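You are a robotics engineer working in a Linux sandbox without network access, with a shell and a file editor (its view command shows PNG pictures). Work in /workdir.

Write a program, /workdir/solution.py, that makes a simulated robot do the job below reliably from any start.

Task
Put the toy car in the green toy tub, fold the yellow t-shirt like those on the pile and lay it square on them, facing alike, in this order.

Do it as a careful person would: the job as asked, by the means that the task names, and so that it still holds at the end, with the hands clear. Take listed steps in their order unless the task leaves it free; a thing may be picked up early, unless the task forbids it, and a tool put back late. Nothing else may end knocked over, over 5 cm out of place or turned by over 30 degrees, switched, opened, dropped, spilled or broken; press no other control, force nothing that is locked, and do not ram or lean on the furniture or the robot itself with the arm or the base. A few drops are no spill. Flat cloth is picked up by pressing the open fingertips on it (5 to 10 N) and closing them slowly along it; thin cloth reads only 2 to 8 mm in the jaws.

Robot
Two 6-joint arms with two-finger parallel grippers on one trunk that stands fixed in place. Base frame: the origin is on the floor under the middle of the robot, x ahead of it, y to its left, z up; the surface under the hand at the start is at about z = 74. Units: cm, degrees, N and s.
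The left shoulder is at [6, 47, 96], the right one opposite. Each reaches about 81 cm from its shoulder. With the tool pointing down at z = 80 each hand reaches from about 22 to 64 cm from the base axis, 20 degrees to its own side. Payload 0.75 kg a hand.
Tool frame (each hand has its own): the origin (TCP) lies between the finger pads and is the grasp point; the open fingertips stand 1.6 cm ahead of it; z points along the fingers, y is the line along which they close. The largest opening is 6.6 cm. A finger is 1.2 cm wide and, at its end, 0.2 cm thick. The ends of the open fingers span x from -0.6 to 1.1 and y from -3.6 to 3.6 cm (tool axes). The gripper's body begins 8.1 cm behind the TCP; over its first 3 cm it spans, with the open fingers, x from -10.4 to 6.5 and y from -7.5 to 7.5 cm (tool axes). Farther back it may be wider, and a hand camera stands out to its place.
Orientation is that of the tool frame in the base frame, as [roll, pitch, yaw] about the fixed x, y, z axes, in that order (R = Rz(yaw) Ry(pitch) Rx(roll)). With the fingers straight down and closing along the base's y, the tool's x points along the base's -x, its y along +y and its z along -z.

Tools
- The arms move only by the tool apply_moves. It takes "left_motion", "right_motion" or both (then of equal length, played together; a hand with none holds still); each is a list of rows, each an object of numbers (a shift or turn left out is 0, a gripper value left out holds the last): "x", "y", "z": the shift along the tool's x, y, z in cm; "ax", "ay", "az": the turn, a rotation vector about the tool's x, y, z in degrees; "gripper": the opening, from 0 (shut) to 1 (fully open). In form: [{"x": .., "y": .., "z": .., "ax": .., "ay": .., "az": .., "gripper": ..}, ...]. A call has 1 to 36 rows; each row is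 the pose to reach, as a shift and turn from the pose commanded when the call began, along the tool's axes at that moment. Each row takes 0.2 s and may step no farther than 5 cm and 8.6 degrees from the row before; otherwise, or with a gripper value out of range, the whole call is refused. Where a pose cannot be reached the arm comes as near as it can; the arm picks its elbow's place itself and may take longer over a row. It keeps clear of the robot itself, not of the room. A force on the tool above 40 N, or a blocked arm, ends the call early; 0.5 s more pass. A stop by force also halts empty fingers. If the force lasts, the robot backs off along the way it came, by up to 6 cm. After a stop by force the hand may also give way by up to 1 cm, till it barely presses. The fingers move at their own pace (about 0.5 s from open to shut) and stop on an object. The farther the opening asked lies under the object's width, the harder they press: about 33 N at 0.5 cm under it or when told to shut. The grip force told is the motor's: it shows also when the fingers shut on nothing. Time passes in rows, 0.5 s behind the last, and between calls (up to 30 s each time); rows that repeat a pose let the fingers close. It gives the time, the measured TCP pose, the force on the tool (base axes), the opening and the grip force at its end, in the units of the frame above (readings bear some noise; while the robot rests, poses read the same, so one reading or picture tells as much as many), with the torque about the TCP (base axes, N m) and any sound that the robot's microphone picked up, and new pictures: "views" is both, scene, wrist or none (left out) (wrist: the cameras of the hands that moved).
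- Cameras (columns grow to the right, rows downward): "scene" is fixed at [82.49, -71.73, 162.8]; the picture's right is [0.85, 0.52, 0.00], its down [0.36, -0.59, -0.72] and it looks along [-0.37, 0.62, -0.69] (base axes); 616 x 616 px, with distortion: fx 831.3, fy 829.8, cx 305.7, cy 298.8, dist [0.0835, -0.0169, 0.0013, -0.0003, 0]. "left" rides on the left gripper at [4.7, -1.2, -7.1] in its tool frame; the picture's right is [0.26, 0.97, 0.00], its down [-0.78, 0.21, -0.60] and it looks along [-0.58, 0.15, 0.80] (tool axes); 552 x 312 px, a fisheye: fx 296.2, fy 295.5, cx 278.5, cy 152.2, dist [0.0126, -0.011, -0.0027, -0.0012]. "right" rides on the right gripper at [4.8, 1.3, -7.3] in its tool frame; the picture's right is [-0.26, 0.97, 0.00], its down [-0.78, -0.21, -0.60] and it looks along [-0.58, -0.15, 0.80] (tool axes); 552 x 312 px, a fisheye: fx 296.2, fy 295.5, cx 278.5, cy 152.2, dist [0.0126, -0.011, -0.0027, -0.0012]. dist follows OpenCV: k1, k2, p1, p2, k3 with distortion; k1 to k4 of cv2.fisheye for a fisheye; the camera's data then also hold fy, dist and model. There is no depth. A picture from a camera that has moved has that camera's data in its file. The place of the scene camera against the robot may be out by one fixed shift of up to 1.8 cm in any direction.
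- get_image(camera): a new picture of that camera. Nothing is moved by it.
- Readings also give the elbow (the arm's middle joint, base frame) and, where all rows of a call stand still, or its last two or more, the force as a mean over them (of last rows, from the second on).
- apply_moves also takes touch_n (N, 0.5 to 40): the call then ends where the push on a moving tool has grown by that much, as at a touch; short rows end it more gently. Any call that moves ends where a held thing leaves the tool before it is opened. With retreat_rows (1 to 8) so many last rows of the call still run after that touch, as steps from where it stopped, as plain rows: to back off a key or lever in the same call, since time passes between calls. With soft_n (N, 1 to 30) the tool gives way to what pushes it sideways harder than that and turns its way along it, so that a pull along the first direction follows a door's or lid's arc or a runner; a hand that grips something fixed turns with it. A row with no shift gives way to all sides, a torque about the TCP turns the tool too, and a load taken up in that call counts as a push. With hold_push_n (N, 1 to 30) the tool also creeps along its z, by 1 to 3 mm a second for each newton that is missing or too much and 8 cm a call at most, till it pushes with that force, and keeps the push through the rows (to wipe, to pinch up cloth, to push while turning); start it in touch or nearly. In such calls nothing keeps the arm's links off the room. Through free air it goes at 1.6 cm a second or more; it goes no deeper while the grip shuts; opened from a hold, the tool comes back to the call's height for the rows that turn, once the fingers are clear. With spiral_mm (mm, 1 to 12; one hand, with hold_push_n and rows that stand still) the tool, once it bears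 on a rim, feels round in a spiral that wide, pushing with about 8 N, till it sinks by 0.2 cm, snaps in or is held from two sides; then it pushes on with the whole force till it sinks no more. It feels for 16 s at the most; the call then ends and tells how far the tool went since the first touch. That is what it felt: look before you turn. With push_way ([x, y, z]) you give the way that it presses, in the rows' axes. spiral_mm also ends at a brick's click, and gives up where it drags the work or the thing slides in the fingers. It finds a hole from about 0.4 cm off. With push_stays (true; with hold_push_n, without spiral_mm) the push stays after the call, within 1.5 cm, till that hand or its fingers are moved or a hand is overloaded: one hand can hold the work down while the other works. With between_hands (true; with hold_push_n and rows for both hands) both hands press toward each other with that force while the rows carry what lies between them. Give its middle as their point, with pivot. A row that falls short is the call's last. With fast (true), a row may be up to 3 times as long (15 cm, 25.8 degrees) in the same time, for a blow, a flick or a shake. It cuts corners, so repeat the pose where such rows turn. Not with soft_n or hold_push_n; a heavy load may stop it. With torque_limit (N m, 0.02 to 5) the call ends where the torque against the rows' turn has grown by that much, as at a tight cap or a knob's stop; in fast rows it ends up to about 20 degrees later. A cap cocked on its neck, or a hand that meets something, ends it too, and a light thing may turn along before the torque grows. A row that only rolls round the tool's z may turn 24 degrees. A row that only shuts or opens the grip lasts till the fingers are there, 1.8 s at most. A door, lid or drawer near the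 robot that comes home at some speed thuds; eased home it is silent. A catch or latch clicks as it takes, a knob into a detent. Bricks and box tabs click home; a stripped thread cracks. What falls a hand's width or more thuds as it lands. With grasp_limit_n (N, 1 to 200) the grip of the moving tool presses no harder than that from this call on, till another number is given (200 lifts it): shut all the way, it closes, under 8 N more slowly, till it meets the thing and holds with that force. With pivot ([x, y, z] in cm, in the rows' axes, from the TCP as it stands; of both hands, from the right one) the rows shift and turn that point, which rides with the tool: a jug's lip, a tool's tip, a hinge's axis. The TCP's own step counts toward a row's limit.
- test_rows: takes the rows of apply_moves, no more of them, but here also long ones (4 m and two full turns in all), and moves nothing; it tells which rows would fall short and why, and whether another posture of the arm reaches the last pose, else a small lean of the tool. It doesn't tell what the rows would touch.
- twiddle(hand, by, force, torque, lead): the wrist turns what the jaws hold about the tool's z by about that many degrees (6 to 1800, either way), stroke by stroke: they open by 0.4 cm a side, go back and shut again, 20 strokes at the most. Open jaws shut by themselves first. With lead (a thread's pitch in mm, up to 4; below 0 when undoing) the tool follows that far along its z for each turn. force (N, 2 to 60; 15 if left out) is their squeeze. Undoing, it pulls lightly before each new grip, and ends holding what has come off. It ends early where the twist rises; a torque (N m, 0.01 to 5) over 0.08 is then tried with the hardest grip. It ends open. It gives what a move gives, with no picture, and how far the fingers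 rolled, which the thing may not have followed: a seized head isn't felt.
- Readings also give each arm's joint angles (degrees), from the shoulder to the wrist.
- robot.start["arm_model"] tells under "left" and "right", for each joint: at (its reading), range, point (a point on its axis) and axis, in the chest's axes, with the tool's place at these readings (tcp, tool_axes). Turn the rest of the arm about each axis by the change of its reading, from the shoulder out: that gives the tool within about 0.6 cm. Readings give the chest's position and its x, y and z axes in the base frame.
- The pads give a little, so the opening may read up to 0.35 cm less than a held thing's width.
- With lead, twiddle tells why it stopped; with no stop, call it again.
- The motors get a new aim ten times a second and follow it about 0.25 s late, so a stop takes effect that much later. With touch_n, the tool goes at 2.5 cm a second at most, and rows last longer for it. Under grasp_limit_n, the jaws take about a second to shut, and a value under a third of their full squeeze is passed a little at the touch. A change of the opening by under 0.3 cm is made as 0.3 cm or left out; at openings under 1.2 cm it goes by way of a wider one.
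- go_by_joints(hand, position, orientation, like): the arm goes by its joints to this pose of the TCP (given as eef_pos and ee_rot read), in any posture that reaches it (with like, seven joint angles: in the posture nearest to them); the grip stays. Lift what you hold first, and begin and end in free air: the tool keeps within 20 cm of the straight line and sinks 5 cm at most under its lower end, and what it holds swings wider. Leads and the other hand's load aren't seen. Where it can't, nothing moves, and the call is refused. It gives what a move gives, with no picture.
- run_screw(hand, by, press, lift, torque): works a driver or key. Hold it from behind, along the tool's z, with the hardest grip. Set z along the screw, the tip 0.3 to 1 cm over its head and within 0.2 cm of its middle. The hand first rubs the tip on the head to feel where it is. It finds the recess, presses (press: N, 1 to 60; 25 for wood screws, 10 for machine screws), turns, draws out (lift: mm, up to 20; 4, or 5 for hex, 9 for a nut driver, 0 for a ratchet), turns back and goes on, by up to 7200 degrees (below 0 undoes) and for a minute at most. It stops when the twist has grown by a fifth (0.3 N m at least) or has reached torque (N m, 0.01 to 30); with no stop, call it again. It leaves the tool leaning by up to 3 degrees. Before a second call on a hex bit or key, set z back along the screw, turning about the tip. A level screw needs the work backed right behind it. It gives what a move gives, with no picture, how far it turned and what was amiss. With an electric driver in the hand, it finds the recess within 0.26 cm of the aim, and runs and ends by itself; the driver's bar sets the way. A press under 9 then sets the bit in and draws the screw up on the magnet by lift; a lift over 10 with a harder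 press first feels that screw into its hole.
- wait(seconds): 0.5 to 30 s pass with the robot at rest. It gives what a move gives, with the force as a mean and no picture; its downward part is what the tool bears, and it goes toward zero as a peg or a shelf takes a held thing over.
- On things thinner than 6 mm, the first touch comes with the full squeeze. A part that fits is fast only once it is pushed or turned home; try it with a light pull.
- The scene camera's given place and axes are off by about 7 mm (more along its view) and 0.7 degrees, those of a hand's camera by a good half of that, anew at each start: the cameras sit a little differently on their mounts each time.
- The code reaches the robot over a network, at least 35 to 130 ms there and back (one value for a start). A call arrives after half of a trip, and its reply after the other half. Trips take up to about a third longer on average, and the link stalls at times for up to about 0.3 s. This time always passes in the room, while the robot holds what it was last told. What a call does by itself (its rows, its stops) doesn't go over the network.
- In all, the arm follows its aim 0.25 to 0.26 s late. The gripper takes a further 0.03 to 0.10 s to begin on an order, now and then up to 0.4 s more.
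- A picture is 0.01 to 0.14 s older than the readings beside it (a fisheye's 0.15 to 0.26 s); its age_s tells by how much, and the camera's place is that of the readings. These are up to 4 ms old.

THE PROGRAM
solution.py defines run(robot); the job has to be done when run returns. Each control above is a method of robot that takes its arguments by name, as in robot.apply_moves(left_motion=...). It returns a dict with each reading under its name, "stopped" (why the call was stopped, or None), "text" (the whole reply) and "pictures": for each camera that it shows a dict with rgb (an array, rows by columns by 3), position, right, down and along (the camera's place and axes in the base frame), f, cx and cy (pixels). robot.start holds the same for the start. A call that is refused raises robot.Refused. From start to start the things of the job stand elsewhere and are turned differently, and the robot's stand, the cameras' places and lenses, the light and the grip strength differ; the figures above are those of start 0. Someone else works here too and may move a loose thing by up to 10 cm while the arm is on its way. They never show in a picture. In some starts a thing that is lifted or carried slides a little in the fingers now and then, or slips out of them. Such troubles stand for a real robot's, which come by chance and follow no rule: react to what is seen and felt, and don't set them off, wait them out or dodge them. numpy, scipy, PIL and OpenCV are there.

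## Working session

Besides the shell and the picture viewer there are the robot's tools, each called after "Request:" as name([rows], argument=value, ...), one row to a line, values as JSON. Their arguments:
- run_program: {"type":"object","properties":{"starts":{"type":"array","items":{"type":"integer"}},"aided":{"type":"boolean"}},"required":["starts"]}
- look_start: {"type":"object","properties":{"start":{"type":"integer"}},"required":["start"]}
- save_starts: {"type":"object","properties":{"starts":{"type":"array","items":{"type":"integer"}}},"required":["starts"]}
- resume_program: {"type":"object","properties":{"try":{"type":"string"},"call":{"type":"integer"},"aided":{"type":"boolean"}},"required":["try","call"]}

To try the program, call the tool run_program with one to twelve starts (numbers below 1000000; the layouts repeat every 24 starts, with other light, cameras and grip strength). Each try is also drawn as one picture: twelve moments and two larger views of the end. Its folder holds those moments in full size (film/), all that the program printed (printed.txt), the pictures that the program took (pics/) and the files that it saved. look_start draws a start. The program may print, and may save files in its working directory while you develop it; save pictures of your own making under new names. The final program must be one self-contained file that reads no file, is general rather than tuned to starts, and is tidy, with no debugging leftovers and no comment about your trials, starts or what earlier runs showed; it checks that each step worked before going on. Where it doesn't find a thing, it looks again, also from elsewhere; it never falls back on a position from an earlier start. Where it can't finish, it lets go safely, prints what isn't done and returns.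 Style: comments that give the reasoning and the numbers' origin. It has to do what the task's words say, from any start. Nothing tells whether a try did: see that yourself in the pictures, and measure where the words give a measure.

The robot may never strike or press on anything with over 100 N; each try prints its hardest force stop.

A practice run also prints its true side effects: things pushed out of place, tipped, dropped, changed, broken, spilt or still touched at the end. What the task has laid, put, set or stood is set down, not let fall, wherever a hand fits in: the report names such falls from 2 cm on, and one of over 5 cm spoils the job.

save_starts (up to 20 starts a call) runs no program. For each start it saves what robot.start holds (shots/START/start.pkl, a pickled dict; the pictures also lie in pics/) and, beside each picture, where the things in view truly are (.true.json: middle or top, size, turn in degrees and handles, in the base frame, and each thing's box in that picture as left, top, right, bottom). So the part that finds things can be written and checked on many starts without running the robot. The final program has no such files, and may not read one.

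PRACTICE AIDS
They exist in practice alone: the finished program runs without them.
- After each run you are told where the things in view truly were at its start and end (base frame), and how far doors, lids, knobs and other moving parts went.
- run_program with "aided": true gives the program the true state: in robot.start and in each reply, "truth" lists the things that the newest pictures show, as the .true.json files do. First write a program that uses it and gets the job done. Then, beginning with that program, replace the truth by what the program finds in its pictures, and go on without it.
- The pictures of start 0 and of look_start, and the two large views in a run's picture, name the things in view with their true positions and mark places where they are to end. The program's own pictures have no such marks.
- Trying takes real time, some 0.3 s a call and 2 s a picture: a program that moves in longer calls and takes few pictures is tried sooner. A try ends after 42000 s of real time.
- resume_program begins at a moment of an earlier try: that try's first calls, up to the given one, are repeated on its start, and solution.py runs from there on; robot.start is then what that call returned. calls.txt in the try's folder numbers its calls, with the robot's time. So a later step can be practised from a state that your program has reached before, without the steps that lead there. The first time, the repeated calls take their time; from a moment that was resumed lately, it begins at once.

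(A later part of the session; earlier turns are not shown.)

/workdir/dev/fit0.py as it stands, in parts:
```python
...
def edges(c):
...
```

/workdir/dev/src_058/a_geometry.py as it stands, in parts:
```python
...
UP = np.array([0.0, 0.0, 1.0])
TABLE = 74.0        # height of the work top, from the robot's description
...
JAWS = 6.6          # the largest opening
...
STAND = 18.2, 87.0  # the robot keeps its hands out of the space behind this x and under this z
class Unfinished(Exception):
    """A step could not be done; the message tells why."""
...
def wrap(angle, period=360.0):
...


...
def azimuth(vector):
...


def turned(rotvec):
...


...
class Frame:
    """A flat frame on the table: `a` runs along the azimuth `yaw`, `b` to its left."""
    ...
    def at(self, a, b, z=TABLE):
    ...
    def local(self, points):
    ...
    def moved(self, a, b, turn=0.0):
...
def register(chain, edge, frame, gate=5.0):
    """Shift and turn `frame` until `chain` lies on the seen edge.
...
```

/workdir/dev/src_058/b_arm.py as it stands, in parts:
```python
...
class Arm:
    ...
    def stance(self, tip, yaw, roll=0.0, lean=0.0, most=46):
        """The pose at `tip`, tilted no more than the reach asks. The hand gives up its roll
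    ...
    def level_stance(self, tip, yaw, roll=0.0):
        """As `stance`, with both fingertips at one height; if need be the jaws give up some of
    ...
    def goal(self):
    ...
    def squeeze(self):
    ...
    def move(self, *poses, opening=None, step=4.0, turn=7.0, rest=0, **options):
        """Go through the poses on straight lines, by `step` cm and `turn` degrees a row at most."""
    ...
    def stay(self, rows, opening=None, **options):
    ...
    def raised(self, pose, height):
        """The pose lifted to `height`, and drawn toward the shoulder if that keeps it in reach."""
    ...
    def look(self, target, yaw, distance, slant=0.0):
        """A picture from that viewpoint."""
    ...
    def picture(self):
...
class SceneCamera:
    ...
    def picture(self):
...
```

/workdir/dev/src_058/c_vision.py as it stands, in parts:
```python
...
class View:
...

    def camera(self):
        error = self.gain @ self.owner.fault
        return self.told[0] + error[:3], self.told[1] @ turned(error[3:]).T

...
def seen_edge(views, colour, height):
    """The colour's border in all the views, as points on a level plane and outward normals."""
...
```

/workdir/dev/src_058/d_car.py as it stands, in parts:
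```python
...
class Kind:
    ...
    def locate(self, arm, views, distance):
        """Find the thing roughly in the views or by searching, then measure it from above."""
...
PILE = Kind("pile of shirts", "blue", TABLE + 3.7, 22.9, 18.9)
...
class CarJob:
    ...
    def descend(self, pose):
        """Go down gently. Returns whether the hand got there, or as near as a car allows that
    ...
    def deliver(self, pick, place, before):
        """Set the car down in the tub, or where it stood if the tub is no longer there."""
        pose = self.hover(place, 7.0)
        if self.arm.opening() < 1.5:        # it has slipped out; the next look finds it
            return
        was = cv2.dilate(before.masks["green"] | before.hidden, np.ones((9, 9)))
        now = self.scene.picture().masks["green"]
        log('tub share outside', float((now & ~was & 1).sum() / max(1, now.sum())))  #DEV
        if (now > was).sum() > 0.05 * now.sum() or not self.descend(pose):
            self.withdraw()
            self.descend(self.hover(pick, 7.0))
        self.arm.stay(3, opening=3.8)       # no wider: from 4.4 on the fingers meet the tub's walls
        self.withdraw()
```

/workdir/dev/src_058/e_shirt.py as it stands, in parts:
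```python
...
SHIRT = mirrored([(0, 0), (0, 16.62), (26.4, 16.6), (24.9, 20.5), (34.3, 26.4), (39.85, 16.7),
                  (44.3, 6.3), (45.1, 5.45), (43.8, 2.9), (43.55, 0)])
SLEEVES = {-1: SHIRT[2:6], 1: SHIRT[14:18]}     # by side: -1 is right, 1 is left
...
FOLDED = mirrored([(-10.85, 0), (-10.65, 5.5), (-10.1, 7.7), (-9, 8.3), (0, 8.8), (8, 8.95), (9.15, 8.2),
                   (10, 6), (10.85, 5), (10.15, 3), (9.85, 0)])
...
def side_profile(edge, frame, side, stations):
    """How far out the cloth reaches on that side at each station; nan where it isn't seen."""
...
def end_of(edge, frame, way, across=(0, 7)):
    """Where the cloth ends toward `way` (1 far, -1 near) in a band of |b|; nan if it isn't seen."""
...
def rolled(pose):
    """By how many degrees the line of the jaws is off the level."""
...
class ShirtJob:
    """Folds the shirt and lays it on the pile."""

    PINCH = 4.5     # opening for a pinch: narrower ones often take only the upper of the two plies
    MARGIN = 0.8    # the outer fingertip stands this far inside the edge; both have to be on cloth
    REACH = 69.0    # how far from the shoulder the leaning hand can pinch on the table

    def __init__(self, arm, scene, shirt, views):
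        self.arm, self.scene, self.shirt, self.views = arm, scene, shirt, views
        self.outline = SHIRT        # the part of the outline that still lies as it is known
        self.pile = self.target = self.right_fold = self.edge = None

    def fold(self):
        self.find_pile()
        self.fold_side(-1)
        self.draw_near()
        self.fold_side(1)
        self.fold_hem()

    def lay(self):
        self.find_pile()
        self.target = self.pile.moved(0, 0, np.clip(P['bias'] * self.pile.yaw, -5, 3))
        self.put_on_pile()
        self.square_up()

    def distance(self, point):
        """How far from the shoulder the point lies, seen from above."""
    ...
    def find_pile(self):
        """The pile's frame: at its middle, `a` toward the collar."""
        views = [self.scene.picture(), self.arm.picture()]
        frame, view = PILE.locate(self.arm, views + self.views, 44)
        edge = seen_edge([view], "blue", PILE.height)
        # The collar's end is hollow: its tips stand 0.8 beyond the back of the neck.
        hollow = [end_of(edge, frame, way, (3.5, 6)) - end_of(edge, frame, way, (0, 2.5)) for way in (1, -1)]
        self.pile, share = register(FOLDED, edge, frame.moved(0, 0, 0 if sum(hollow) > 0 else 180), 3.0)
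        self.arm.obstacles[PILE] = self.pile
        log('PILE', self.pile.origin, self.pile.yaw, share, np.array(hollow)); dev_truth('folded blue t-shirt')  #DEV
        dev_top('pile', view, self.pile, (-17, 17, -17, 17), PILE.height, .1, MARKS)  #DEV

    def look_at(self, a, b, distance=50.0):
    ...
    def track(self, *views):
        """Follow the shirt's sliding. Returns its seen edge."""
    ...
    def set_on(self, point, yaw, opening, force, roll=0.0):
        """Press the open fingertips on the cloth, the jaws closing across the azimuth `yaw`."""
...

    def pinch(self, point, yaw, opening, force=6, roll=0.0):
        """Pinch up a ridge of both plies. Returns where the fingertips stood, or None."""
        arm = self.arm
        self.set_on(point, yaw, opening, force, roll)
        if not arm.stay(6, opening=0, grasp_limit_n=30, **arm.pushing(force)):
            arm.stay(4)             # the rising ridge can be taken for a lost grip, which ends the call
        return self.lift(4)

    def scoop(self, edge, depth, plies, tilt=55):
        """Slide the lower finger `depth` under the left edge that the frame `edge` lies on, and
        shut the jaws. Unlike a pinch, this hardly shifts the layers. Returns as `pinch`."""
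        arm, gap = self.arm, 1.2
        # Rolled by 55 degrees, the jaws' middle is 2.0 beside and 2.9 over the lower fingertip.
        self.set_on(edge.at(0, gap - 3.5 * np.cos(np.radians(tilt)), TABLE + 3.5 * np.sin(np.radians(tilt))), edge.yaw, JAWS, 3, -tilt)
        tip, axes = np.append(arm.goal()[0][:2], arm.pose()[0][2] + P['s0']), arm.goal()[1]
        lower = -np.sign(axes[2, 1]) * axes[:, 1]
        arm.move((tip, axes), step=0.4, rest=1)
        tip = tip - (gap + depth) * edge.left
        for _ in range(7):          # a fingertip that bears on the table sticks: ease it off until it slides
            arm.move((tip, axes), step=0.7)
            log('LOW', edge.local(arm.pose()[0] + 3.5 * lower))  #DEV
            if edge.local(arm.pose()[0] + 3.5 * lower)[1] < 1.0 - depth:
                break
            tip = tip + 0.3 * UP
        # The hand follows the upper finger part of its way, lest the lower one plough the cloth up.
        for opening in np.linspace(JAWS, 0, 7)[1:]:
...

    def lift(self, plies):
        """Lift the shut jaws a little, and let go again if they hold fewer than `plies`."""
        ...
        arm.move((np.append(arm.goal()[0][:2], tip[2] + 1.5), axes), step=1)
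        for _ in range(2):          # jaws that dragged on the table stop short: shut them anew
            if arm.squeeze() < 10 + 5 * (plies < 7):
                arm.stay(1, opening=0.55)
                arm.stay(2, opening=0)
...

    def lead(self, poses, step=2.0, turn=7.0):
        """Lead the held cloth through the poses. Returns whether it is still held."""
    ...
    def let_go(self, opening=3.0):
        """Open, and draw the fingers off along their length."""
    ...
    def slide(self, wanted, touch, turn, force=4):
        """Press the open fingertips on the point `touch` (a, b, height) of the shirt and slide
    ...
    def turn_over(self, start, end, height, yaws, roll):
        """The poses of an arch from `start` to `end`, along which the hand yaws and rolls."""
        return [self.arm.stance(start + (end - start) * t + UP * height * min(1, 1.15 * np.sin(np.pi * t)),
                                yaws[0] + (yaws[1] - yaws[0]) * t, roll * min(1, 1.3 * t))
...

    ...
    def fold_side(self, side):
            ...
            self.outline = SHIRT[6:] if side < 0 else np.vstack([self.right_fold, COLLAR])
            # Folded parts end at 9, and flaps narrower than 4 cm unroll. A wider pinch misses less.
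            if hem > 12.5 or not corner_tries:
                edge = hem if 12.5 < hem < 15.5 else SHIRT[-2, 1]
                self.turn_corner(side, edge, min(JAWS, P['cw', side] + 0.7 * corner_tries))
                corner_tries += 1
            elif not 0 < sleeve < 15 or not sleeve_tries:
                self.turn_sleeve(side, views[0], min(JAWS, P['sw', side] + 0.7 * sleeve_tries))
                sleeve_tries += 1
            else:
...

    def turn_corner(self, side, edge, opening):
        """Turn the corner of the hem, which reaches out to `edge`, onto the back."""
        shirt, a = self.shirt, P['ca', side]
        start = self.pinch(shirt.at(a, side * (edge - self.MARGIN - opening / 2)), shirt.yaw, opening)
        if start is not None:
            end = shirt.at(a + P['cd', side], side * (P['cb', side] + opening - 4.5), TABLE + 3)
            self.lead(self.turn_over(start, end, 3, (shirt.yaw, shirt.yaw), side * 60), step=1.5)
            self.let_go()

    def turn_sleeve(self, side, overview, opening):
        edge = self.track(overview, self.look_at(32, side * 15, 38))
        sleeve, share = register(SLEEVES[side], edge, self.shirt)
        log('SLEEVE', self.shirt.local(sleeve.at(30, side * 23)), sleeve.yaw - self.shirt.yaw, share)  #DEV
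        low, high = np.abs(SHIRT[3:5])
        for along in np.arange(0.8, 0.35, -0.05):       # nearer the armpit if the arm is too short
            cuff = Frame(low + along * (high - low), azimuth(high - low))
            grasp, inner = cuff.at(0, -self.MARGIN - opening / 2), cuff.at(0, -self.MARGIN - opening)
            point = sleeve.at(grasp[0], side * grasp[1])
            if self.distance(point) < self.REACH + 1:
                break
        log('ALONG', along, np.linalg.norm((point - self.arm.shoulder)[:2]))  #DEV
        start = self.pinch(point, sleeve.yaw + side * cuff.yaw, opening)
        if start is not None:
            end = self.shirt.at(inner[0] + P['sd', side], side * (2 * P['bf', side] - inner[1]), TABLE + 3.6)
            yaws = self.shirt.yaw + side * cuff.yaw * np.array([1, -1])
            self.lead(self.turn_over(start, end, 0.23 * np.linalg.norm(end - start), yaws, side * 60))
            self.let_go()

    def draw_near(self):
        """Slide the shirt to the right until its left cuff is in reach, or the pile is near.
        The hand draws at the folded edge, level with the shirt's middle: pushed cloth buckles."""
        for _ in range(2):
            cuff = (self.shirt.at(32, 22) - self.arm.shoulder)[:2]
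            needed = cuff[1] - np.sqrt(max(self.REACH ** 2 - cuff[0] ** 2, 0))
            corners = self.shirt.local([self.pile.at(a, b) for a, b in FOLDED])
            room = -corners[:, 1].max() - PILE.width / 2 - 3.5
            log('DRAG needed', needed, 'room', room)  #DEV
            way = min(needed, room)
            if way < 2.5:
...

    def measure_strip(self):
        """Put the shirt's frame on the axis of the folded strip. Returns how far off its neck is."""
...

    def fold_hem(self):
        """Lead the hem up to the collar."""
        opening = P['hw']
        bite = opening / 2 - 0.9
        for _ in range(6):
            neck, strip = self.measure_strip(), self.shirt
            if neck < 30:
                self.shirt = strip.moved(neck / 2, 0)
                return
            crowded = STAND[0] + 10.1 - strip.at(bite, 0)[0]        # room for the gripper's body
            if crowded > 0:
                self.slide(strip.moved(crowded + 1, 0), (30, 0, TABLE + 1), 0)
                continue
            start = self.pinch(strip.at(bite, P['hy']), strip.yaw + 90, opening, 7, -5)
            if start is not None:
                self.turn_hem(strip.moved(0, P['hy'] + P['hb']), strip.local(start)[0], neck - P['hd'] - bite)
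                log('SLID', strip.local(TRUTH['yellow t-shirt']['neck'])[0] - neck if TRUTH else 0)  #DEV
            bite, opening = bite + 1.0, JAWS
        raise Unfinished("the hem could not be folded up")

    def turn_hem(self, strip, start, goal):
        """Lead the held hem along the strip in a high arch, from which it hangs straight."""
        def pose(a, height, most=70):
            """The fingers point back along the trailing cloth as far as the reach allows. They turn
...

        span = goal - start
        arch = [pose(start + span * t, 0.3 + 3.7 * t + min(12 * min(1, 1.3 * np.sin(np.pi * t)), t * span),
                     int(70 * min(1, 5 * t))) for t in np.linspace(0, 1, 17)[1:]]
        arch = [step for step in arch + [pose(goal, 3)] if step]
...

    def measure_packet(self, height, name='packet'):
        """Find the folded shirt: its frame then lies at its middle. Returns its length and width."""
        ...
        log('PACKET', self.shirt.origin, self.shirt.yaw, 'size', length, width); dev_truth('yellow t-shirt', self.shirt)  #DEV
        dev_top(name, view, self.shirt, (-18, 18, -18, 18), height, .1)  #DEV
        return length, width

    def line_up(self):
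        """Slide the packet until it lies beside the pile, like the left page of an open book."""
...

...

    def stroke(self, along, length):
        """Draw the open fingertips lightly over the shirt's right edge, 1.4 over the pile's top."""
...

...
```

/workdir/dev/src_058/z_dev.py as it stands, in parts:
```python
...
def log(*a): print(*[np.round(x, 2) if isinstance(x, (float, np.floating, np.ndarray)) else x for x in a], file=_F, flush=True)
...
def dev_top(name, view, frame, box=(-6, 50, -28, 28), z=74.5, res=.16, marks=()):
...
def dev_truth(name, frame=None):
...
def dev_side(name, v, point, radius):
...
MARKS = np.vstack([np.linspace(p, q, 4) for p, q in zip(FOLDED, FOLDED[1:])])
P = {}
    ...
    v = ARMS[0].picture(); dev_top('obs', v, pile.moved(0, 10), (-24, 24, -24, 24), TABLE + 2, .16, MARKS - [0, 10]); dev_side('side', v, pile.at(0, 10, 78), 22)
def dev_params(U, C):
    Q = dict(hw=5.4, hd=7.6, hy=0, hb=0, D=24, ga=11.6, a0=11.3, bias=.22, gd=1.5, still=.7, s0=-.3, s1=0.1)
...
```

```bash
cd /workdir
python3 - <<'E'
import re
p='/workdir/dev/src/e_shirt.py'; s=open(p).read()
def rep(a,b):
    global s
    assert s.count(a)==1,(s.count(a),a)
    s=s.replace(a,b)

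rep('''    PINCH = 4.5     # opening for a pinch: narrower ones often take only the upper of the two plies
    MARGIN = 0.8    # the outer fingertip stands this far inside the edge; both have to be on cloth
    REACH = 69.0    # how far from the shoulder the leaning hand can pinch on the table
''','''    MARGIN = 0.8    # the outer fingertip stands this far inside the edge; both have to be on cloth
    REACH = 69.0    # how far from the shoulder the leaning hand can pinch on the table
    SPINE = 12.0    # the packet is turned over about a line this far left of the pile's middle:
                    # half a shirt's width, and 3 for it to rise to the pile's top
    ROLL = 55.0     # rolled any farther, the gripper's body would touch the table
    LEAN = 20.0     # leaning any farther while it rolls, the wrist would pass its stretched posture
''')
rep('''        self.pile = self.target = self.right_fold = self.edge = None
''','''        self.pile = self.pile_view = self.right_fold = self.edge = None
''')
rep('''        self.target = self.pile.moved(0, 0, np.clip(P['bias'] * self.pile.yaw, -5, 3))
''','')
rep('''        views = [self.scene.picture(), self.arm.picture()]
        frame, view = PILE.locate(self.arm, views + self.views, 44)
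''','''        self.pile_view = self.scene.picture()
        frame, view = PILE.locate(self.arm, [self.pile_view, self.arm.picture()] + self.views, 44)
''')
rep('''        self.pile, share = register(FOLDED, edge, frame.moved(0, 0, 0 if sum(hollow) > 0 else 180), 3.0)
''','''        self.pile = register(FOLDED, edge, frame.moved(0, 0, 0 if sum(hollow) > 0 else 180), 3.0)[0]
''')
rep("self.pile.yaw, share, np.array(hollow))","self.pile.yaw, 0, np.array(hollow))")
rep('''    def pinch(self, point, yaw, opening, force=6, roll=0.0):
        """Pinch up a ridge of both plies. Returns where the fingertips stood, or None."""
''','''    def pinch(self, point, yaw, opening, force=6, roll=0.0):
        """Pinch up a ridge of the shirt's back and front, which puts four plies in the jaws.
        Returns where the fingertips stood, or None."""
''')
a=s.index('    def scoop('); b=s.index('    def lift(')
s=s[:a]+'''    def scoop_point(self, edge):
        """Where the jaws' middle is when the lower fingertip, 3.5 from it, is on the table 1.2
        outside the left edge that the frame `edge` lies on."""
        roll = np.radians(self.ROLL)
        return edge.at(0, 1.2 - 3.5 * np.cos(roll), TABLE + 3.5 * np.sin(roll))

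    def scoop(self, edge, depth, plies):
        """Slide the lower finger `depth` under that edge and shut the jaws. Unlike a pinch, this
        hardly shifts the layers. Returns as `pinch`."""
        arm = self.arm
        self.set_on(self.scoop_point(edge), edge.yaw, JAWS, 3, -self.ROLL)
        # An aim 0.3 under the touch keeps the fingertip just on the table.
        tip, axes = np.append(arm.goal()[0][:2], arm.pose()[0][2] - 0.3), arm.goal()[1]
        lower = -np.sign(axes[2, 1]) * axes[:, 1]
        arm.move((tip, axes), step=0.4, rest=1)
        tip = tip - (1.2 + depth) * edge.left
        for _ in range(7):          # a fingertip that bears on the table sticks: ease it off until it slides
            arm.move((tip, axes), step=0.7)
            log('LOW', edge.local(arm.pose()[0] + 3.5 * lower))  #DEV
            if edge.local(arm.pose()[0] + 3.5 * lower)[1] < 1.0 - depth:
                break
            tip = tip + 0.3 * UP
        # The hand makes up for most of the lower finger's travel, lest that finger plough the cloth up.
        for opening in np.linspace(JAWS, 0, 7)[1:]:
            shift = 0.7 * (JAWS - opening) / 2 * lower + 0.1 * UP
            arm.move((tip + shift, axes), opening=opening, grasp_limit_n=30)
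        arm.stay(3, opening=0, grasp_limit_n=30)
        return self.lift(plies)

'''+s[b:]
rep('''        for _ in range(2):          # jaws that dragged on the table stop short: shut them anew
            if arm.squeeze() < 10 + 5 * (plies < 7):
''','''        for _ in range(2):          # jaws that dragged on the table stop short of their 30 N: shut them anew
            if arm.squeeze() < (15 if plies < 7 else 10):
''')
rep('''            # Folded parts end at 9, and flaps narrower than 4 cm unroll. A wider pinch misses less.
            if hem > 12.5 or not corner_tries:
                edge = hem if 12.5 < hem < 15.5 else SHIRT[-2, 1]
                self.turn_corner(side, edge, min(JAWS, P['cw', side] + 0.7 * corner_tries))
                corner_tries += 1
            elif not 0 < sleeve < 15 or not sleeve_tries:
                self.turn_sleeve(side, views[0], min(JAWS, P['sw', side] + 0.7 * sleeve_tries))
''','''            # Folded parts end at 9, unfolded ones at 16.6 and 26. A narrow pinch creases the cloth
            # least but may take its upper ply alone, so each further try is wider.
            if hem > 12.5 or not corner_tries:
                edge = hem if 12.5 < hem < 15.5 else SHIRT[-2, 1]
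                self.turn_corner(side, edge, min(JAWS, 4.5 + 0.7 * corner_tries))
                corner_tries += 1
            elif not 0 < sleeve < 15 or not sleeve_tries:
                self.turn_sleeve(side, views[0], min(JAWS, 3.5 + 0.7 * sleeve_tries))
''')
a=s.index('    def turn_corner('); b=s.index('    def draw_near(')
s=s[:a]+'''    def turn_corner(self, side, edge, opening):
        """Turn the corner of the hem, which reaches out to `edge`, onto the back."""
        shirt = self.shirt
        # The flap is drawn a little toward the hem to lie flat. The left one has to cover the
        # right one there and gets less of it, or it would pull the armpit in.
        a, pull = (5.0, 1.0) if side < 0 else (6.0, 0.4)
        start = self.pinch(shirt.at(a, side * (edge - self.MARGIN - opening / 2)), shirt.yaw, opening)
        if start is not None:
            # The inner fingertip's place is mirrored about 8, since so narrow a flap springs back by 1.
            inner = SHIRT[-2, 1] - self.MARGIN - opening
            end = shirt.at(a - pull, side * (2 * 8.0 - inner), TABLE + 3)
            self.lead(self.turn_over(start, end, 3, (shirt.yaw, shirt.yaw), side * 60), step=1.5)
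            self.let_go()

    def turn_sleeve(self, side, overview, opening):
        """Pinch the cuff near its upper corner and lead it to its mirror image across the crease."""
        edge = self.track(overview, self.look_at(32, side * 15, 38))
        sleeve = register(SLEEVES[side], edge, self.shirt)[0]
        log('SLEEVE', self.shirt.local(sleeve.at(30, side * 23)), sleeve.yaw - self.shirt.yaw)  #DEV
        low, high = np.abs(SHIRT[3:5])
        for along in np.arange(0.8, 0.35, -0.05):       # nearer the armpit if the arm is too short
            cuff = Frame(low + along * (high - low), azimuth(high - low))
            grasp, inner = cuff.at(0, -self.MARGIN - opening / 2), cuff.at(0, -self.MARGIN - opening)
            point = sleeve.at(grasp[0], side * grasp[1])
            if self.distance(point) < self.REACH + 1:
                break
        log('ALONG', along, np.linalg.norm((point - self.arm.shoulder)[:2]))  #DEV
        start = self.pinch(point, sleeve.yaw + side * cuff.yaw, opening)
        if start is not None:
            # The creases lie half the pile's width out. The left flap has the right one to climb
            # over, so it is led farther across, and a little toward the collar against its slack.
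            crease, pull = (9.35, -0.3) if side < 0 else (8.95, 0.4)
            end = self.shirt.at(inner[0] + pull, side * (2 * crease - inner[1]), TABLE + 3.6)
            yaws = self.shirt.yaw + side * cuff.yaw * np.array([1, -1])
            self.lead(self.turn_over(start, end, 0.23 * np.linalg.norm(end - start), yaws, side * 60))
            self.let_go()

'''+s[b:]
rep('''        """The poses of an arch from `start` to `end`, along which the hand yaws and rolls."""
''','''        """The poses of an arch from `start` to `end`. The hand rolls over with the flap, or the
        cloth beyond the pinch would stay doubled back; a higher arch would lift the crease."""
''')
a=s.index('    def fold_hem('); b=s.index('    def turn_hem(')
s=s[:a]+'''    def fold_hem(self):
        """Lead the hem up to the collar. The shirt's frame then lies at the packet's middle."""
        # The jaws close along the strip, the outer fingertip 0.9 beyond the hem: so they take
        # both flaps with the body, and leave no loose end.
        opening, bite = 5.4, 1.8
        for _ in range(6):
            neck, strip = self.measure_strip(), self.shirt
            if neck < 30:           # the strip is 43.5 long, the packet half of that
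                self.shirt = strip.moved(neck / 2, 0)
                return
            crowded = STAND[0] + 10.1 - strip.at(bite, 0)[0]        # room for the gripper's body
            if crowded > 0:
                self.slide(strip.moved(crowded + 1, 0), (30, 0, TABLE + 1), 0)
                continue
            start = self.pinch(strip.at(bite, 0), strip.yaw + 90, opening, 7, -5)
            if start is not None:
                # The pinch stops 7.6 short of its mirror image: the ridge unrolls by 5, and the
                # hem has to end under the collar so that it doesn't show.
                self.turn_hem(strip, strip.local(start)[0], neck - bite - 7.6)
            bite, opening = bite + 1.0, JAWS
        raise Unfinished("the hem could not be folded up")

'''+s[b:]
rep('''        span = goal - start
''','''        span = goal - start
        # The arch rises 12 over a ramp up to the packet's top, and never lifts more cloth than it has passed.
''')
rep("    def measure_packet(self, height, name='packet'):","    # -- laying on the pile\n\n    def measure_packet(self, height):")
rep("        dev_top(name, view, self.shirt, (-18, 18, -18, 18), height, .1)  #DEV","        dev_top('laid' if height > TABLE + 3 else 'packet', view, self.shirt, (-18, 18, -18, 18), height, .1)  #DEV")
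a=s.index('    def line_up(')
s=s[:a]+'''    def lean_of(self, pose, frame):
        """By how many degrees the fingers point along the frame."""
        return np.degrees(np.arcsin(pose[1][:, 2] @ frame.ahead))

    def swung(self, angle):
        """The pile's frame, turned about the middle of the spine."""
        return self.pile.moved(0, self.SPINE, angle).moved(0, -self.SPINE)

    def left_page(self):
        """The frame beside the pile from which a turn about the spine brings the packet onto it.
        It is swung toward the robot if the hand would else have to lean too far at its left edge."""
        for angle in range(0, 17, 2):
            page = self.swung(angle).moved(0, 2 * self.SPINE)
            pose = self.arm.level_stance(self.scoop_point(page.moved(0, 9)), page.yaw, -self.ROLL)
            if self.lean_of(pose, page) < self.LEAN - 1:
                break
        log('SWING', angle, self.lean_of(pose, page))  #DEV
        return page

    def line_up(self):
        """Slide the packet until it lies beside the pile, like the left page of an open book.
        Returns its length and width."""
        for tries_left in (3, 2, 1, 0):
            length, width = self.measure_packet(TABLE + 1)
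            if self.scene.picture().shows_moved("blue", self.pile_view):
                log('PILE MOVED')  #DEV
                self.find_pile()
            # The near ends are made to agree. The packet's is a loop, which draws in by 0.45 when turned.
            wanted = self.left_page().moved(length / 2 + FOLDED[0, 0] - 0.45, 0)
            off, turn = wanted.local(self.shirt.origin), wrap(self.shirt.yaw - wanted.yaw)
            log('LINE', off, turn)  #DEV
            # The hand makes up for an error across, but the trailing edge keeps one along.
            if not tries_left or (np.all(np.abs(off) < [0.8, 2.0]) and abs(turn) < 3):
                return length, width
            self.slide(wanted, (-4.5, 0, TABLE + 1.2), 0)

    def put_on_pile(self):
        """Take the packet by the middle of its left edge, where it has eight plies, and turn it over."""
        for depth in (1.5, 2.5, 3.0, 3.5):      # the deeper the grip, the more it creases
            length, width = self.line_up()
            along = 11.6 - length / 2           # half a packet's length from its near end
            out = np.nanmin([width / 2, *side_profile(self.edge, self.shirt, 1, [along])])
            log('OUT', out, width / 2)  #DEV
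            start = self.scoop(self.shirt.moved(along, out), depth, 7 if depth < 3 else 4)
            if start is not None and self.page_turn(start):
                return
        raise Unfinished("the folded shirt could not be taken up")

    def page_turn(self, start):
        """Turn the packet, taken up at `start`, over onto the pile. Returns whether it got there."""
        arm, pile = self.arm, self.pile
        swing, offset = wrap(self.shirt.yaw - pile.yaw), self.shirt.local(start)[1]
        a, b = self.swung(swing).local(start)
        # A lean that the reach asked for is kept, or the packet would be twisted in its plane.
        lean = min(self.LEAN, self.lean_of(arm.goal(), self.shirt))

        def pose(share, across, height, roll):
            """`share` tells how much of the packet's swing and shift along the pile is left."""
            frame = self.swung(swing * share)
            tip = frame.at(0.3 + (a - 0.3) * share, across, TABLE + height)
            # Fingers that can't roll so far out press the cloth down on the pile, so they stay higher.
            lost = abs(roll - rolled(arm.stance(tip, frame.yaw, roll, lean, 8)))
            return arm.stance(tip + 1.3 * lost / self.ROLL * UP, frame.yaw, roll, lean, 8)

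        # Going 2.2 too far and back unrolls the edge, but only fingers that lie flat push it back.
        flat = np.clip((rolled(pose(0, -offset - 0.7, 8.5, self.ROLL)) - 25) / 20, 0, 1)
        far = -offset - 0.2 - 0.85 * flat
        # The arch stays lower than the packet is wide: hanging free, its flaps would fall open.
        way = [pose(1, b, 4.5, -40), pose(2 / 3, b - 4, 8.5, 10), pose(1 / 3, b - 12, 10.5, self.ROLL)]
        way += [pose(0, across, height, self.ROLL)
                for across, height in ((6, 12.5), (-1, 12), (far, 8.8), (far + 2.2 * flat, 7.5))]
        log('ROLLS', [round(np.degrees(np.arcsin(w[1][2, 1]))) for w in way], 'lean', lean, 'offset', offset)  #DEV
        log('TWIST', round(pile.yaw), [round(np.degrees(np.arctan2(w[1][:, 2] @ pile.ahead, -w[1][:, 0] @ pile.ahead))) for w in [arm.goal()] + way], 'yaw', [round(np.degrees(np.arcsin(w[1][:, 1] @ pile.ahead))) for w in [arm.goal()] + way], 'swing', swing)  #DEV
        arrived = self.lead(way, step=1.5) or pile.local(arm.pose()[0])[1] < 0
        log('END off', pile.local(arm.pose()[0]), arm.pose()[0][2] - TABLE, arm.opening())  #DEV
        # The lower finger stays where it is as the jaws open, lest it drag the lower half out.
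        tip, axes = arm.goal()
        tip = tip + 1.6 * np.sign(axes[2, 1]) * axes[:, 1]
        arm.move((tip, axes), opening=4.0, step=1.2, rest=2)
        arm.move(*[arm.raised((tip - out * pile.left, axes), tip[2] + up) for out, up in ((3, 0.5), (4, 6))],
                 step=1.5)
        return arrived

    def square_up(self):
        """Smooth the edge by which the shirt was held, and check how it lies."""
        pile, top = self.pile, TABLE + 5.2      # its silhouette is widest 1 over the pile's top
        for strokes in range(3):
            self.shirt = pile
            length, width = self.measure_packet(top)
            off, turn = pile.local(self.shirt.origin)[1], wrap(self.shirt.yaw - pile.yaw)
            view = self.arm.picture(); edge = seen_edge([view], "yellow", top)  #DEV
            log('RESULT', pile.local(self.shirt.origin), turn, 'size', length, width); dev_truth('folded blue t-shirt')  #DEV
            dev_top('end', view, pile, (-18, 18, -18, 18), TABLE + 5.2, .1, MARKS)  #DEV
            log('SIDES', *[side_profile(edge, pile, side, np.arange(-8., 9, 4)).round(1).tolist() for side in (1, -1)], 'ends', end_of(edge, pile, -1), end_of(edge, pile, 1, (0, 3)))  #DEV
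            # A stroke draws the shirt to the right, so there is none if it lies too far right.
            if strokes == 2 or off < (0.9 if strokes else -0.8):
                break
            # The shirt follows a third of a stroke; one off its middle turns it. Long ones wrinkle it.
            self.stroke(np.clip(0.7 * turn - 0.5, -4, 5), np.clip(2.0 + 0.8 * off, 1.5, 2.8))
        dev_side('side', self.arm.look(pile.at(0, 0, TABLE + 5), pile.yaw - 70, 30, 66), pile.at(0, 0, TABLE + 4), 16)  #DEV
        corners = pile.local([self.shirt.at(a * length / 2, b * width / 2) for a in (-1, 1) for b in (-1, 1)])
        worst = np.abs(np.abs(corners) - FOLDED.max(0)).max()
        log('WORST', worst)  #DEV
        if worst > 2.5:             # the task's measure for a neat pile
            raise Unfinished("an edge lies %.1f cm off the pile's" % worst)
        print("The shirt is folded to %.1f x %.1f cm and lies within %.1f cm of the pile's edges."
              % (length, width, worst))

'''+s[s.index('    def stroke('):]
open(p,'w').write(s)

p='/workdir/dev/src/c_vision.py'; s=open(p).read()
rep('''    def camera(self):
''','''    def shows_moved(self, colour, before):
        """Whether over a twentieth of the colour shows where the fixed camera saw none `before`."""
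        was, now = cv2.dilate(before.masks[colour] | before.hidden, np.ones((9, 9))), self.masks[colour]
        log('share outside', colour, float((now > was).sum() / max(1, now.sum())))  #DEV
        return (now > was).sum() > 0.05 * now.sum()

    def camera(self):
''')
open(p,'w').write(s)
p='/workdir/dev/src/d_car.py'; s=open(p).read()
rep('''        was = cv2.dilate(before.masks["green"] | before.hidden, np.ones((9, 9)))
        now = self.scene.picture().masks["green"]
        log('tub share outside', float((now & ~was & 1).sum() / max(1, now.sum())))  #DEV
        if (now > was).sum() > 0.05 * now.sum() or not self.descend(pose):
''','''        if self.scene.picture().shows_moved("green", before) or not self.descend(pose):
''')
s=s.rstrip('\n')+'\n\n'
open(p,'w').write(s)
p='/workdir/dev/src/z_dev.py'; s=open(p).read()
s=s[:s.index('def dev_params')]+"def dev_params(U, C): return dict(D=24)\n"
open(p,'w').write(s)
E
grep -n "P\[" dev/src/*.py; python3 -c "
import numpy as np
def m(h):
    h=np.array(h,float); return np.vstack([h*[1,-1],h[::-1]])
print(m([(-10.85, 0), (-10.65, 5.5)])[0])"; python3 dev/build.py && dev/fk.sh "SWING|NOT DONE|PILE MOVED" | cut -c1-240; cat dev/fake.py | head -70
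```

```text
[-10.85  -0.  ]
The shirt is folded to 21.7 x 18.0 cm and lies within 0.1 cm of the pile's edges. 0 t 245 stage 6  SWING 2 16.0 SWING 2 16.0 
The shirt is folded to 21.6 x 18.0 cm and lies within 0.1 cm of the pile's edges. 1 t 261 stage 6  SWING 0 -0.0 SWING 0 -0.0 
The shirt is folded to 21.7 x 18.0 cm and lies within 0.1 cm of the pile's edges. 2 t 260 stage 6  SWING 0 0.0 SWING 0 0.0 
The shirt is folded to 21.7 x 18.0 cm and lies within 0.1 cm of the pile's edges. 3 t 269 stage 6  SWING 0 0.0 SWING 0 0.0 
The shirt is folded to 21.7 x 18.0 cm and lies within 0.1 cm of the pile's edges. 4 t 267 stage 6  SWING 0 14.0 SWING 0 14.0 
The shirt is folded to 21.7 x 18.0 cm and lies within 0.1 cm of the pile's edges. 5 t 263 stage 6  SWING 0 -0.0 SWING 0 -0.0 
The shirt is folded to 21.6 x 18.0 cm and lies within 0.1 cm of the pile's edges. 6 t 262 stage 6  SWING 0 0.0 SWING 0 0.0 
The shirt is folded to 21.7 x 18.0 cm and lies within 0.2 cm of the pile's edges. 7 t 256 stage 6  SWING 0 14.0 SWING 0 14.0 
The shirt is folded to 21.7 x 18.0 cm and lies within 0.2 cm of the pile's edges. 8 t 260 stage 6  SWING 0 -0.0 SWING 0 -0.0 
The shirt is folded to 21.7 x 18.0 cm and lies within 0.1 cm of the pile's edges. 9 t 246 stage 6  SWING 0 10.0 SWING 0 10.0 
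The shirt is folded to 21.7 x 18.0 cm and lies within 0.2 cm of the pile's edges. 10 t 263 stage 6  SWING 0 -0.0 SWING 0 -0.0 
The shirt is folded to 21.6 x 18.0 cm and lies within 0.2 cm of the pile's edges. 11 t 263 stage 6  SWING 0 0.0 SWING 0 0.0 
The shirt is folded to 21.7 x 18.1 cm and lies within 0.1 cm of the pile's edges. 12 t 276 stage 6  SWING 14 16.0 SWING 14 16.0 
The shirt is folded to 21.7 x 18.0 cm and lies within 0.3 cm of the pile's edges. 13 t 259 stage 6  SWING 0 0.0 SWING 0 0.0 
The shirt is folded to 21.7 x 18.0 cm and lies within 0.3 cm of the pile's edges. 14 t 267 stage 6  SWING 0 -0.0 SWING 0 -0.0 
The shirt is folded to 21.7 x 18.0 cm and lies within 0.2 cm of the pile's edges. 15 t 258 stage 6  SWING 0 0.0 SWING 0 0.0 
The shirt is folded to 21.7 x 18.0 cm and lies within 0.2 cm of the pile's edges. 16 t 258 stage 6  SWING 0 -0.0 SWING 0 -0.0 
The shirt is folded to 21.6 x 18.0 cm and lies within 0.2 cm of the pile's edges. 17 t 260 stage 6  SWING 0 0.0 SWING 0 0.0 
The shirt is folded to 21.7 x 18.0 cm and lies within 0.1 cm of the pile's edges. 18 t 263 stage 6  SWING 0 0.0 SWING 0 0.0 
The shirt is folded to 21.7 x 18.0 cm and lies within 0.1 cm of the pile's edges. 19 t 273 stage 6  SWING 0 2.0 SWING 0 2.0 
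The shirt is folded to 21.7 x 18.0 cm and lies within 0.1 cm of the pile's edges. 20 t 258 stage 6  SWING 0 4.0 SWING 0 4.0 
The shirt is folded to 21.7 x 18.0 cm and lies within 0.1 cm of the pile's edges. 21 t 275 stage 6  SWING 0 0.0 SWING 0 0.0 
The shirt is folded to 21.7 x 18.0 cm and lies within 0.1 cm of the pile's edges. 22 t 254 stage 6  SWING 0 -0.0 SWING 0 -0.0 
The shirt is folded to 21.7 x 18.0 cm and lies within 0.2 cm of the pile's edges. 23 t 260 stage 6  SWING 0 10.0 SWING 0 10.0 
"""kinematic stand-in with flat drawings of the things: checks that the program runs and its rows are legal"""
import pickle,sys,json,os,numpy as np,cv2
from scipy.spatial.transform import Rotation as Rot
PILES={3: (45.0, -66.0, 18.9), 5: (50.7, -63.5, 18.6), 10: (45.8, -66.8, -4.6), 11: (47.6, -73.6, 27.7), 12: (40.0, -51.2, -20.0), 16: (41.4, -64.3, -5), 22: (49.7, -69.2, 13), 2: (36.4, -68.0, -5.6), 8: (37.1, -62.3, 0), 9: (43.1, -59.9, -13), 0: (47.1, -66.6, -18.0), 23: (42.2, -67.8, -21), 13: (41.0, -63.6, 15.3), 14: (50.0, -62.2, 13.3), 4: (49.5, -59.2, -5.6), 1: (51.3, -60.0, 9.0), 17: (52.3, -63.6, 7.4), 6: (51.6,-71.6,7.7), 7: (57.3,-56.2,4.8), 15: (42.8,-59.7,4.1), 18: (42.2,-60.2,14.6), 19: (44.8,-66.5,-12.9), 20: (48.8,-54.1,3.1), 21: (41.7,-54.5,19.6)}
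class Fake:
    class Refused(Exception): pass
    def __init__(s,n,G):
        s.G=G; s.start=pickle.load(open(f'/workdir/shots/{n}/start.pkl','rb')); T={}
        for c in('scene','left','right'):
            for t in json.load(open(f'/workdir/shots/{n}/pics/000_{c}.true.json'))['things']: T[t['name']]=t
        F=G['Frame']; t=T['yellow t-shirt']; c=np.array(t['own_corners'])[:,:2]; o=(c[0]+c[1])/2; s.shirt=F(o,G['azimuth'](np.array(t['neck'][:2])-o))
        s.car=F(T['toy car']['centre'],T['toy car']['yaw']); s.tub=F(T['green toy tub']['centre'],T['green toy tub']['yaw']); p=PILES.get(n,(48,-67,10)); s.pile=F(p,p[2])
        s.s=dict(s.start); s.t=0; s.stage=0; s.rel={}; s.cams=s.start['pictures']; s.rays={}; s.held=None
        for h in('left','right'):
            p,R=s.pose(h); c=s.cams[h]; s.rel[h]=(R.inv().apply(c['position']-p),R.inv().apply([c['right'],c['down'],c['along']]))
        s.start=dict(s.start,pictures={c:s.get_image(c)['pictures'][c] for c in s.cams})
    def pose(s,h): return np.array(s.s[h+'_eef_pos']),Rot.from_euler('xyz',s.s[h+'_ee_rot'],degrees=True)
    def apply_moves(s,**k):
        for h in('left','right'):
            rows=k.get(h+'_motion')
            if not rows: continue
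            assert len(rows)<=36; n=len(rows)
            p0,R0=s.pose(h); d0=np.zeros(3);r0=Rot.identity(); was=s.s[h+'_opening']; tips=[]
            for r in rows:
                d=np.array([r.get(a,0) for a in'xyz']); q=Rot.from_rotvec(np.radians([r.get(a,0) for a in('ax','ay','az')]))
                assert np.linalg.norm(d-d0)<=5 and np.degrees((r0.inv()*q).magnitude())<=8.6,(d,d0); d0,r0=d,q
                assert 0<=r['gripper']<=1; s.s[h+'_opening']=max(.6 if h=='right' else 2.5,r['gripper']*6.6); s.s[h+'_grasp_force']=30.*(r['gripper']==0)
                tips.append((p0+R0.apply(d)+(R0*q).apply([0,0,1.6]),(R0*q).as_matrix()))
            bad=[i for i,t in enumerate(tips) if not s.arms[h].reaches(*t,59.6) and not 116<s.arms[h].posture(*t)[0][2]<123]
            if bad: print('  !! reach',h,round(s.t),bad,np.round(tips[bad[0]][0]),np.round(s.arms[h].posture(*tips[bad[0]])[0]))
            s.s[h+'_eef_pos']=list(p0+R0.apply(d0)); s.s[h+'_ee_rot']=list((R0*r0).as_euler('xyz',degrees=True)); F=s.G['Frame']; tip=tips[-1][0]
            if 'hold_push_n' in k and was>6 and s.s[h+'_opening']>6 and tip[2]<77:
                q=(R0*r0*R0.inv()).as_rotvec()[2]; t0=p0+R0.apply([0,0,1.6]); s.shirt=F(tip+Rot.from_rotvec([0,0,q]).apply(np.append(s.shirt.origin,t0[2])-t0),s.shirt.yaw+np.degrees(q))
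            if h=='left' and was==2.5 and s.s[h+'_opening']>3: s.car=F(tip,s.tub.yaw)
            if h=='right' and was==.6 and s.s[h+'_opening']>2:
                s.stage+=1
                if s.stage==5: s.shirt=s.shirt.moved(s.shirt.local(tip)[0]-36+32,0)
                if s.stage==6: s.shirt=s.pile
        s.t+=.2*n+.6; s.s.update(time=round(s.t,1),stopped=None,text=''); return dict(s.s)
    def get_image(s,camera):
        G=s.G; c=dict(s.cams[camera])
        if camera!='scene':
            p,R=s.pose(camera); c['position']=p+R.apply(s.rel[camera][0]); c['right'],c['down'],c['along']=R.apply(s.rel[camera][1])
        class O: fault=np.zeros(6)
        v=G['View'](c,O,np.eye(6)); im=np.zeros_like(c['rgb']); im[:]=(170,135,92); S=G['SHIRT']; rect=lambda l,w:np.array([(-l,-w),(l,-w),(l,w),(-l,w),(-l,-w)])/2
        shape=[S,np.vstack([[(0,0),(0,-8),(10,-9)],S[2:]]),np.vstack([[(0,0),(0,-9),(43,-9)],S[6:]]),np.vstack([[(0,0),(0,-9),(43,-9)],S[6:-2],[(10,9),(0,8),(0,0)]]),np.vstack([[(0,0),(0,-9),(43,-9)],S[6:14],[(43,9),(0,9),(0,0)]]),G["FOLDED"]][min(s.stage,5)]
        for fr,ch,z,col in((s.pile,G['FOLDED'],77.7,(65,85,120)),(s.shirt,shape,74.3 if s.stage<6 else 79.2,(180,140,48)),(s.tub,rect(15,10),78.3,(80,125,30)),(s.car,rect(8.8,2.8),76.7,(130,45,38))):
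            pts=np.vstack([np.linspace(fr.at(*a,z),fr.at(*b,z),30) for a,b in zip(ch,ch[1:])]); uv=v.pixels(pts); uv=uv[uv[:,0]>-999]
            if len(uv)>3: cv2.fillPoly(im,[np.round(uv*16).astype(np.int32)],col,cv2.LINE_AA,4)
        if camera!='scene':
            for f in([(178,120),(186,140),(165,312),(0,312),(0,215)],[(360,72),(552,105),(552,312),(455,312),(362,100)]):
                f=np.array(f,np.int32)
                if camera=='left': f[:,0]=552-f[:,0]
                cv2.fillPoly(im,[f],(48,44,42))
        c['rgb']=im; return dict(stopped=None,text='',pictures={camera:c})
if __name__=='__main__':
    D=os.environ.get('FK','/tmp/fk'); os.makedirs(D,exist_ok=True); os.chdir(D); src=open('/workdir/solution.py').read()
    for n in sys.argv[1:]:
        g={}; exec(compile(src,'/workdir/solution.py','exec'),g); f=Fake(int(n),g); f.arms={h:g['Arm'](f,h) for h in('left','right')}; g['run'](f); print(n,'t',round(f.t),'stage',f.stage)
```

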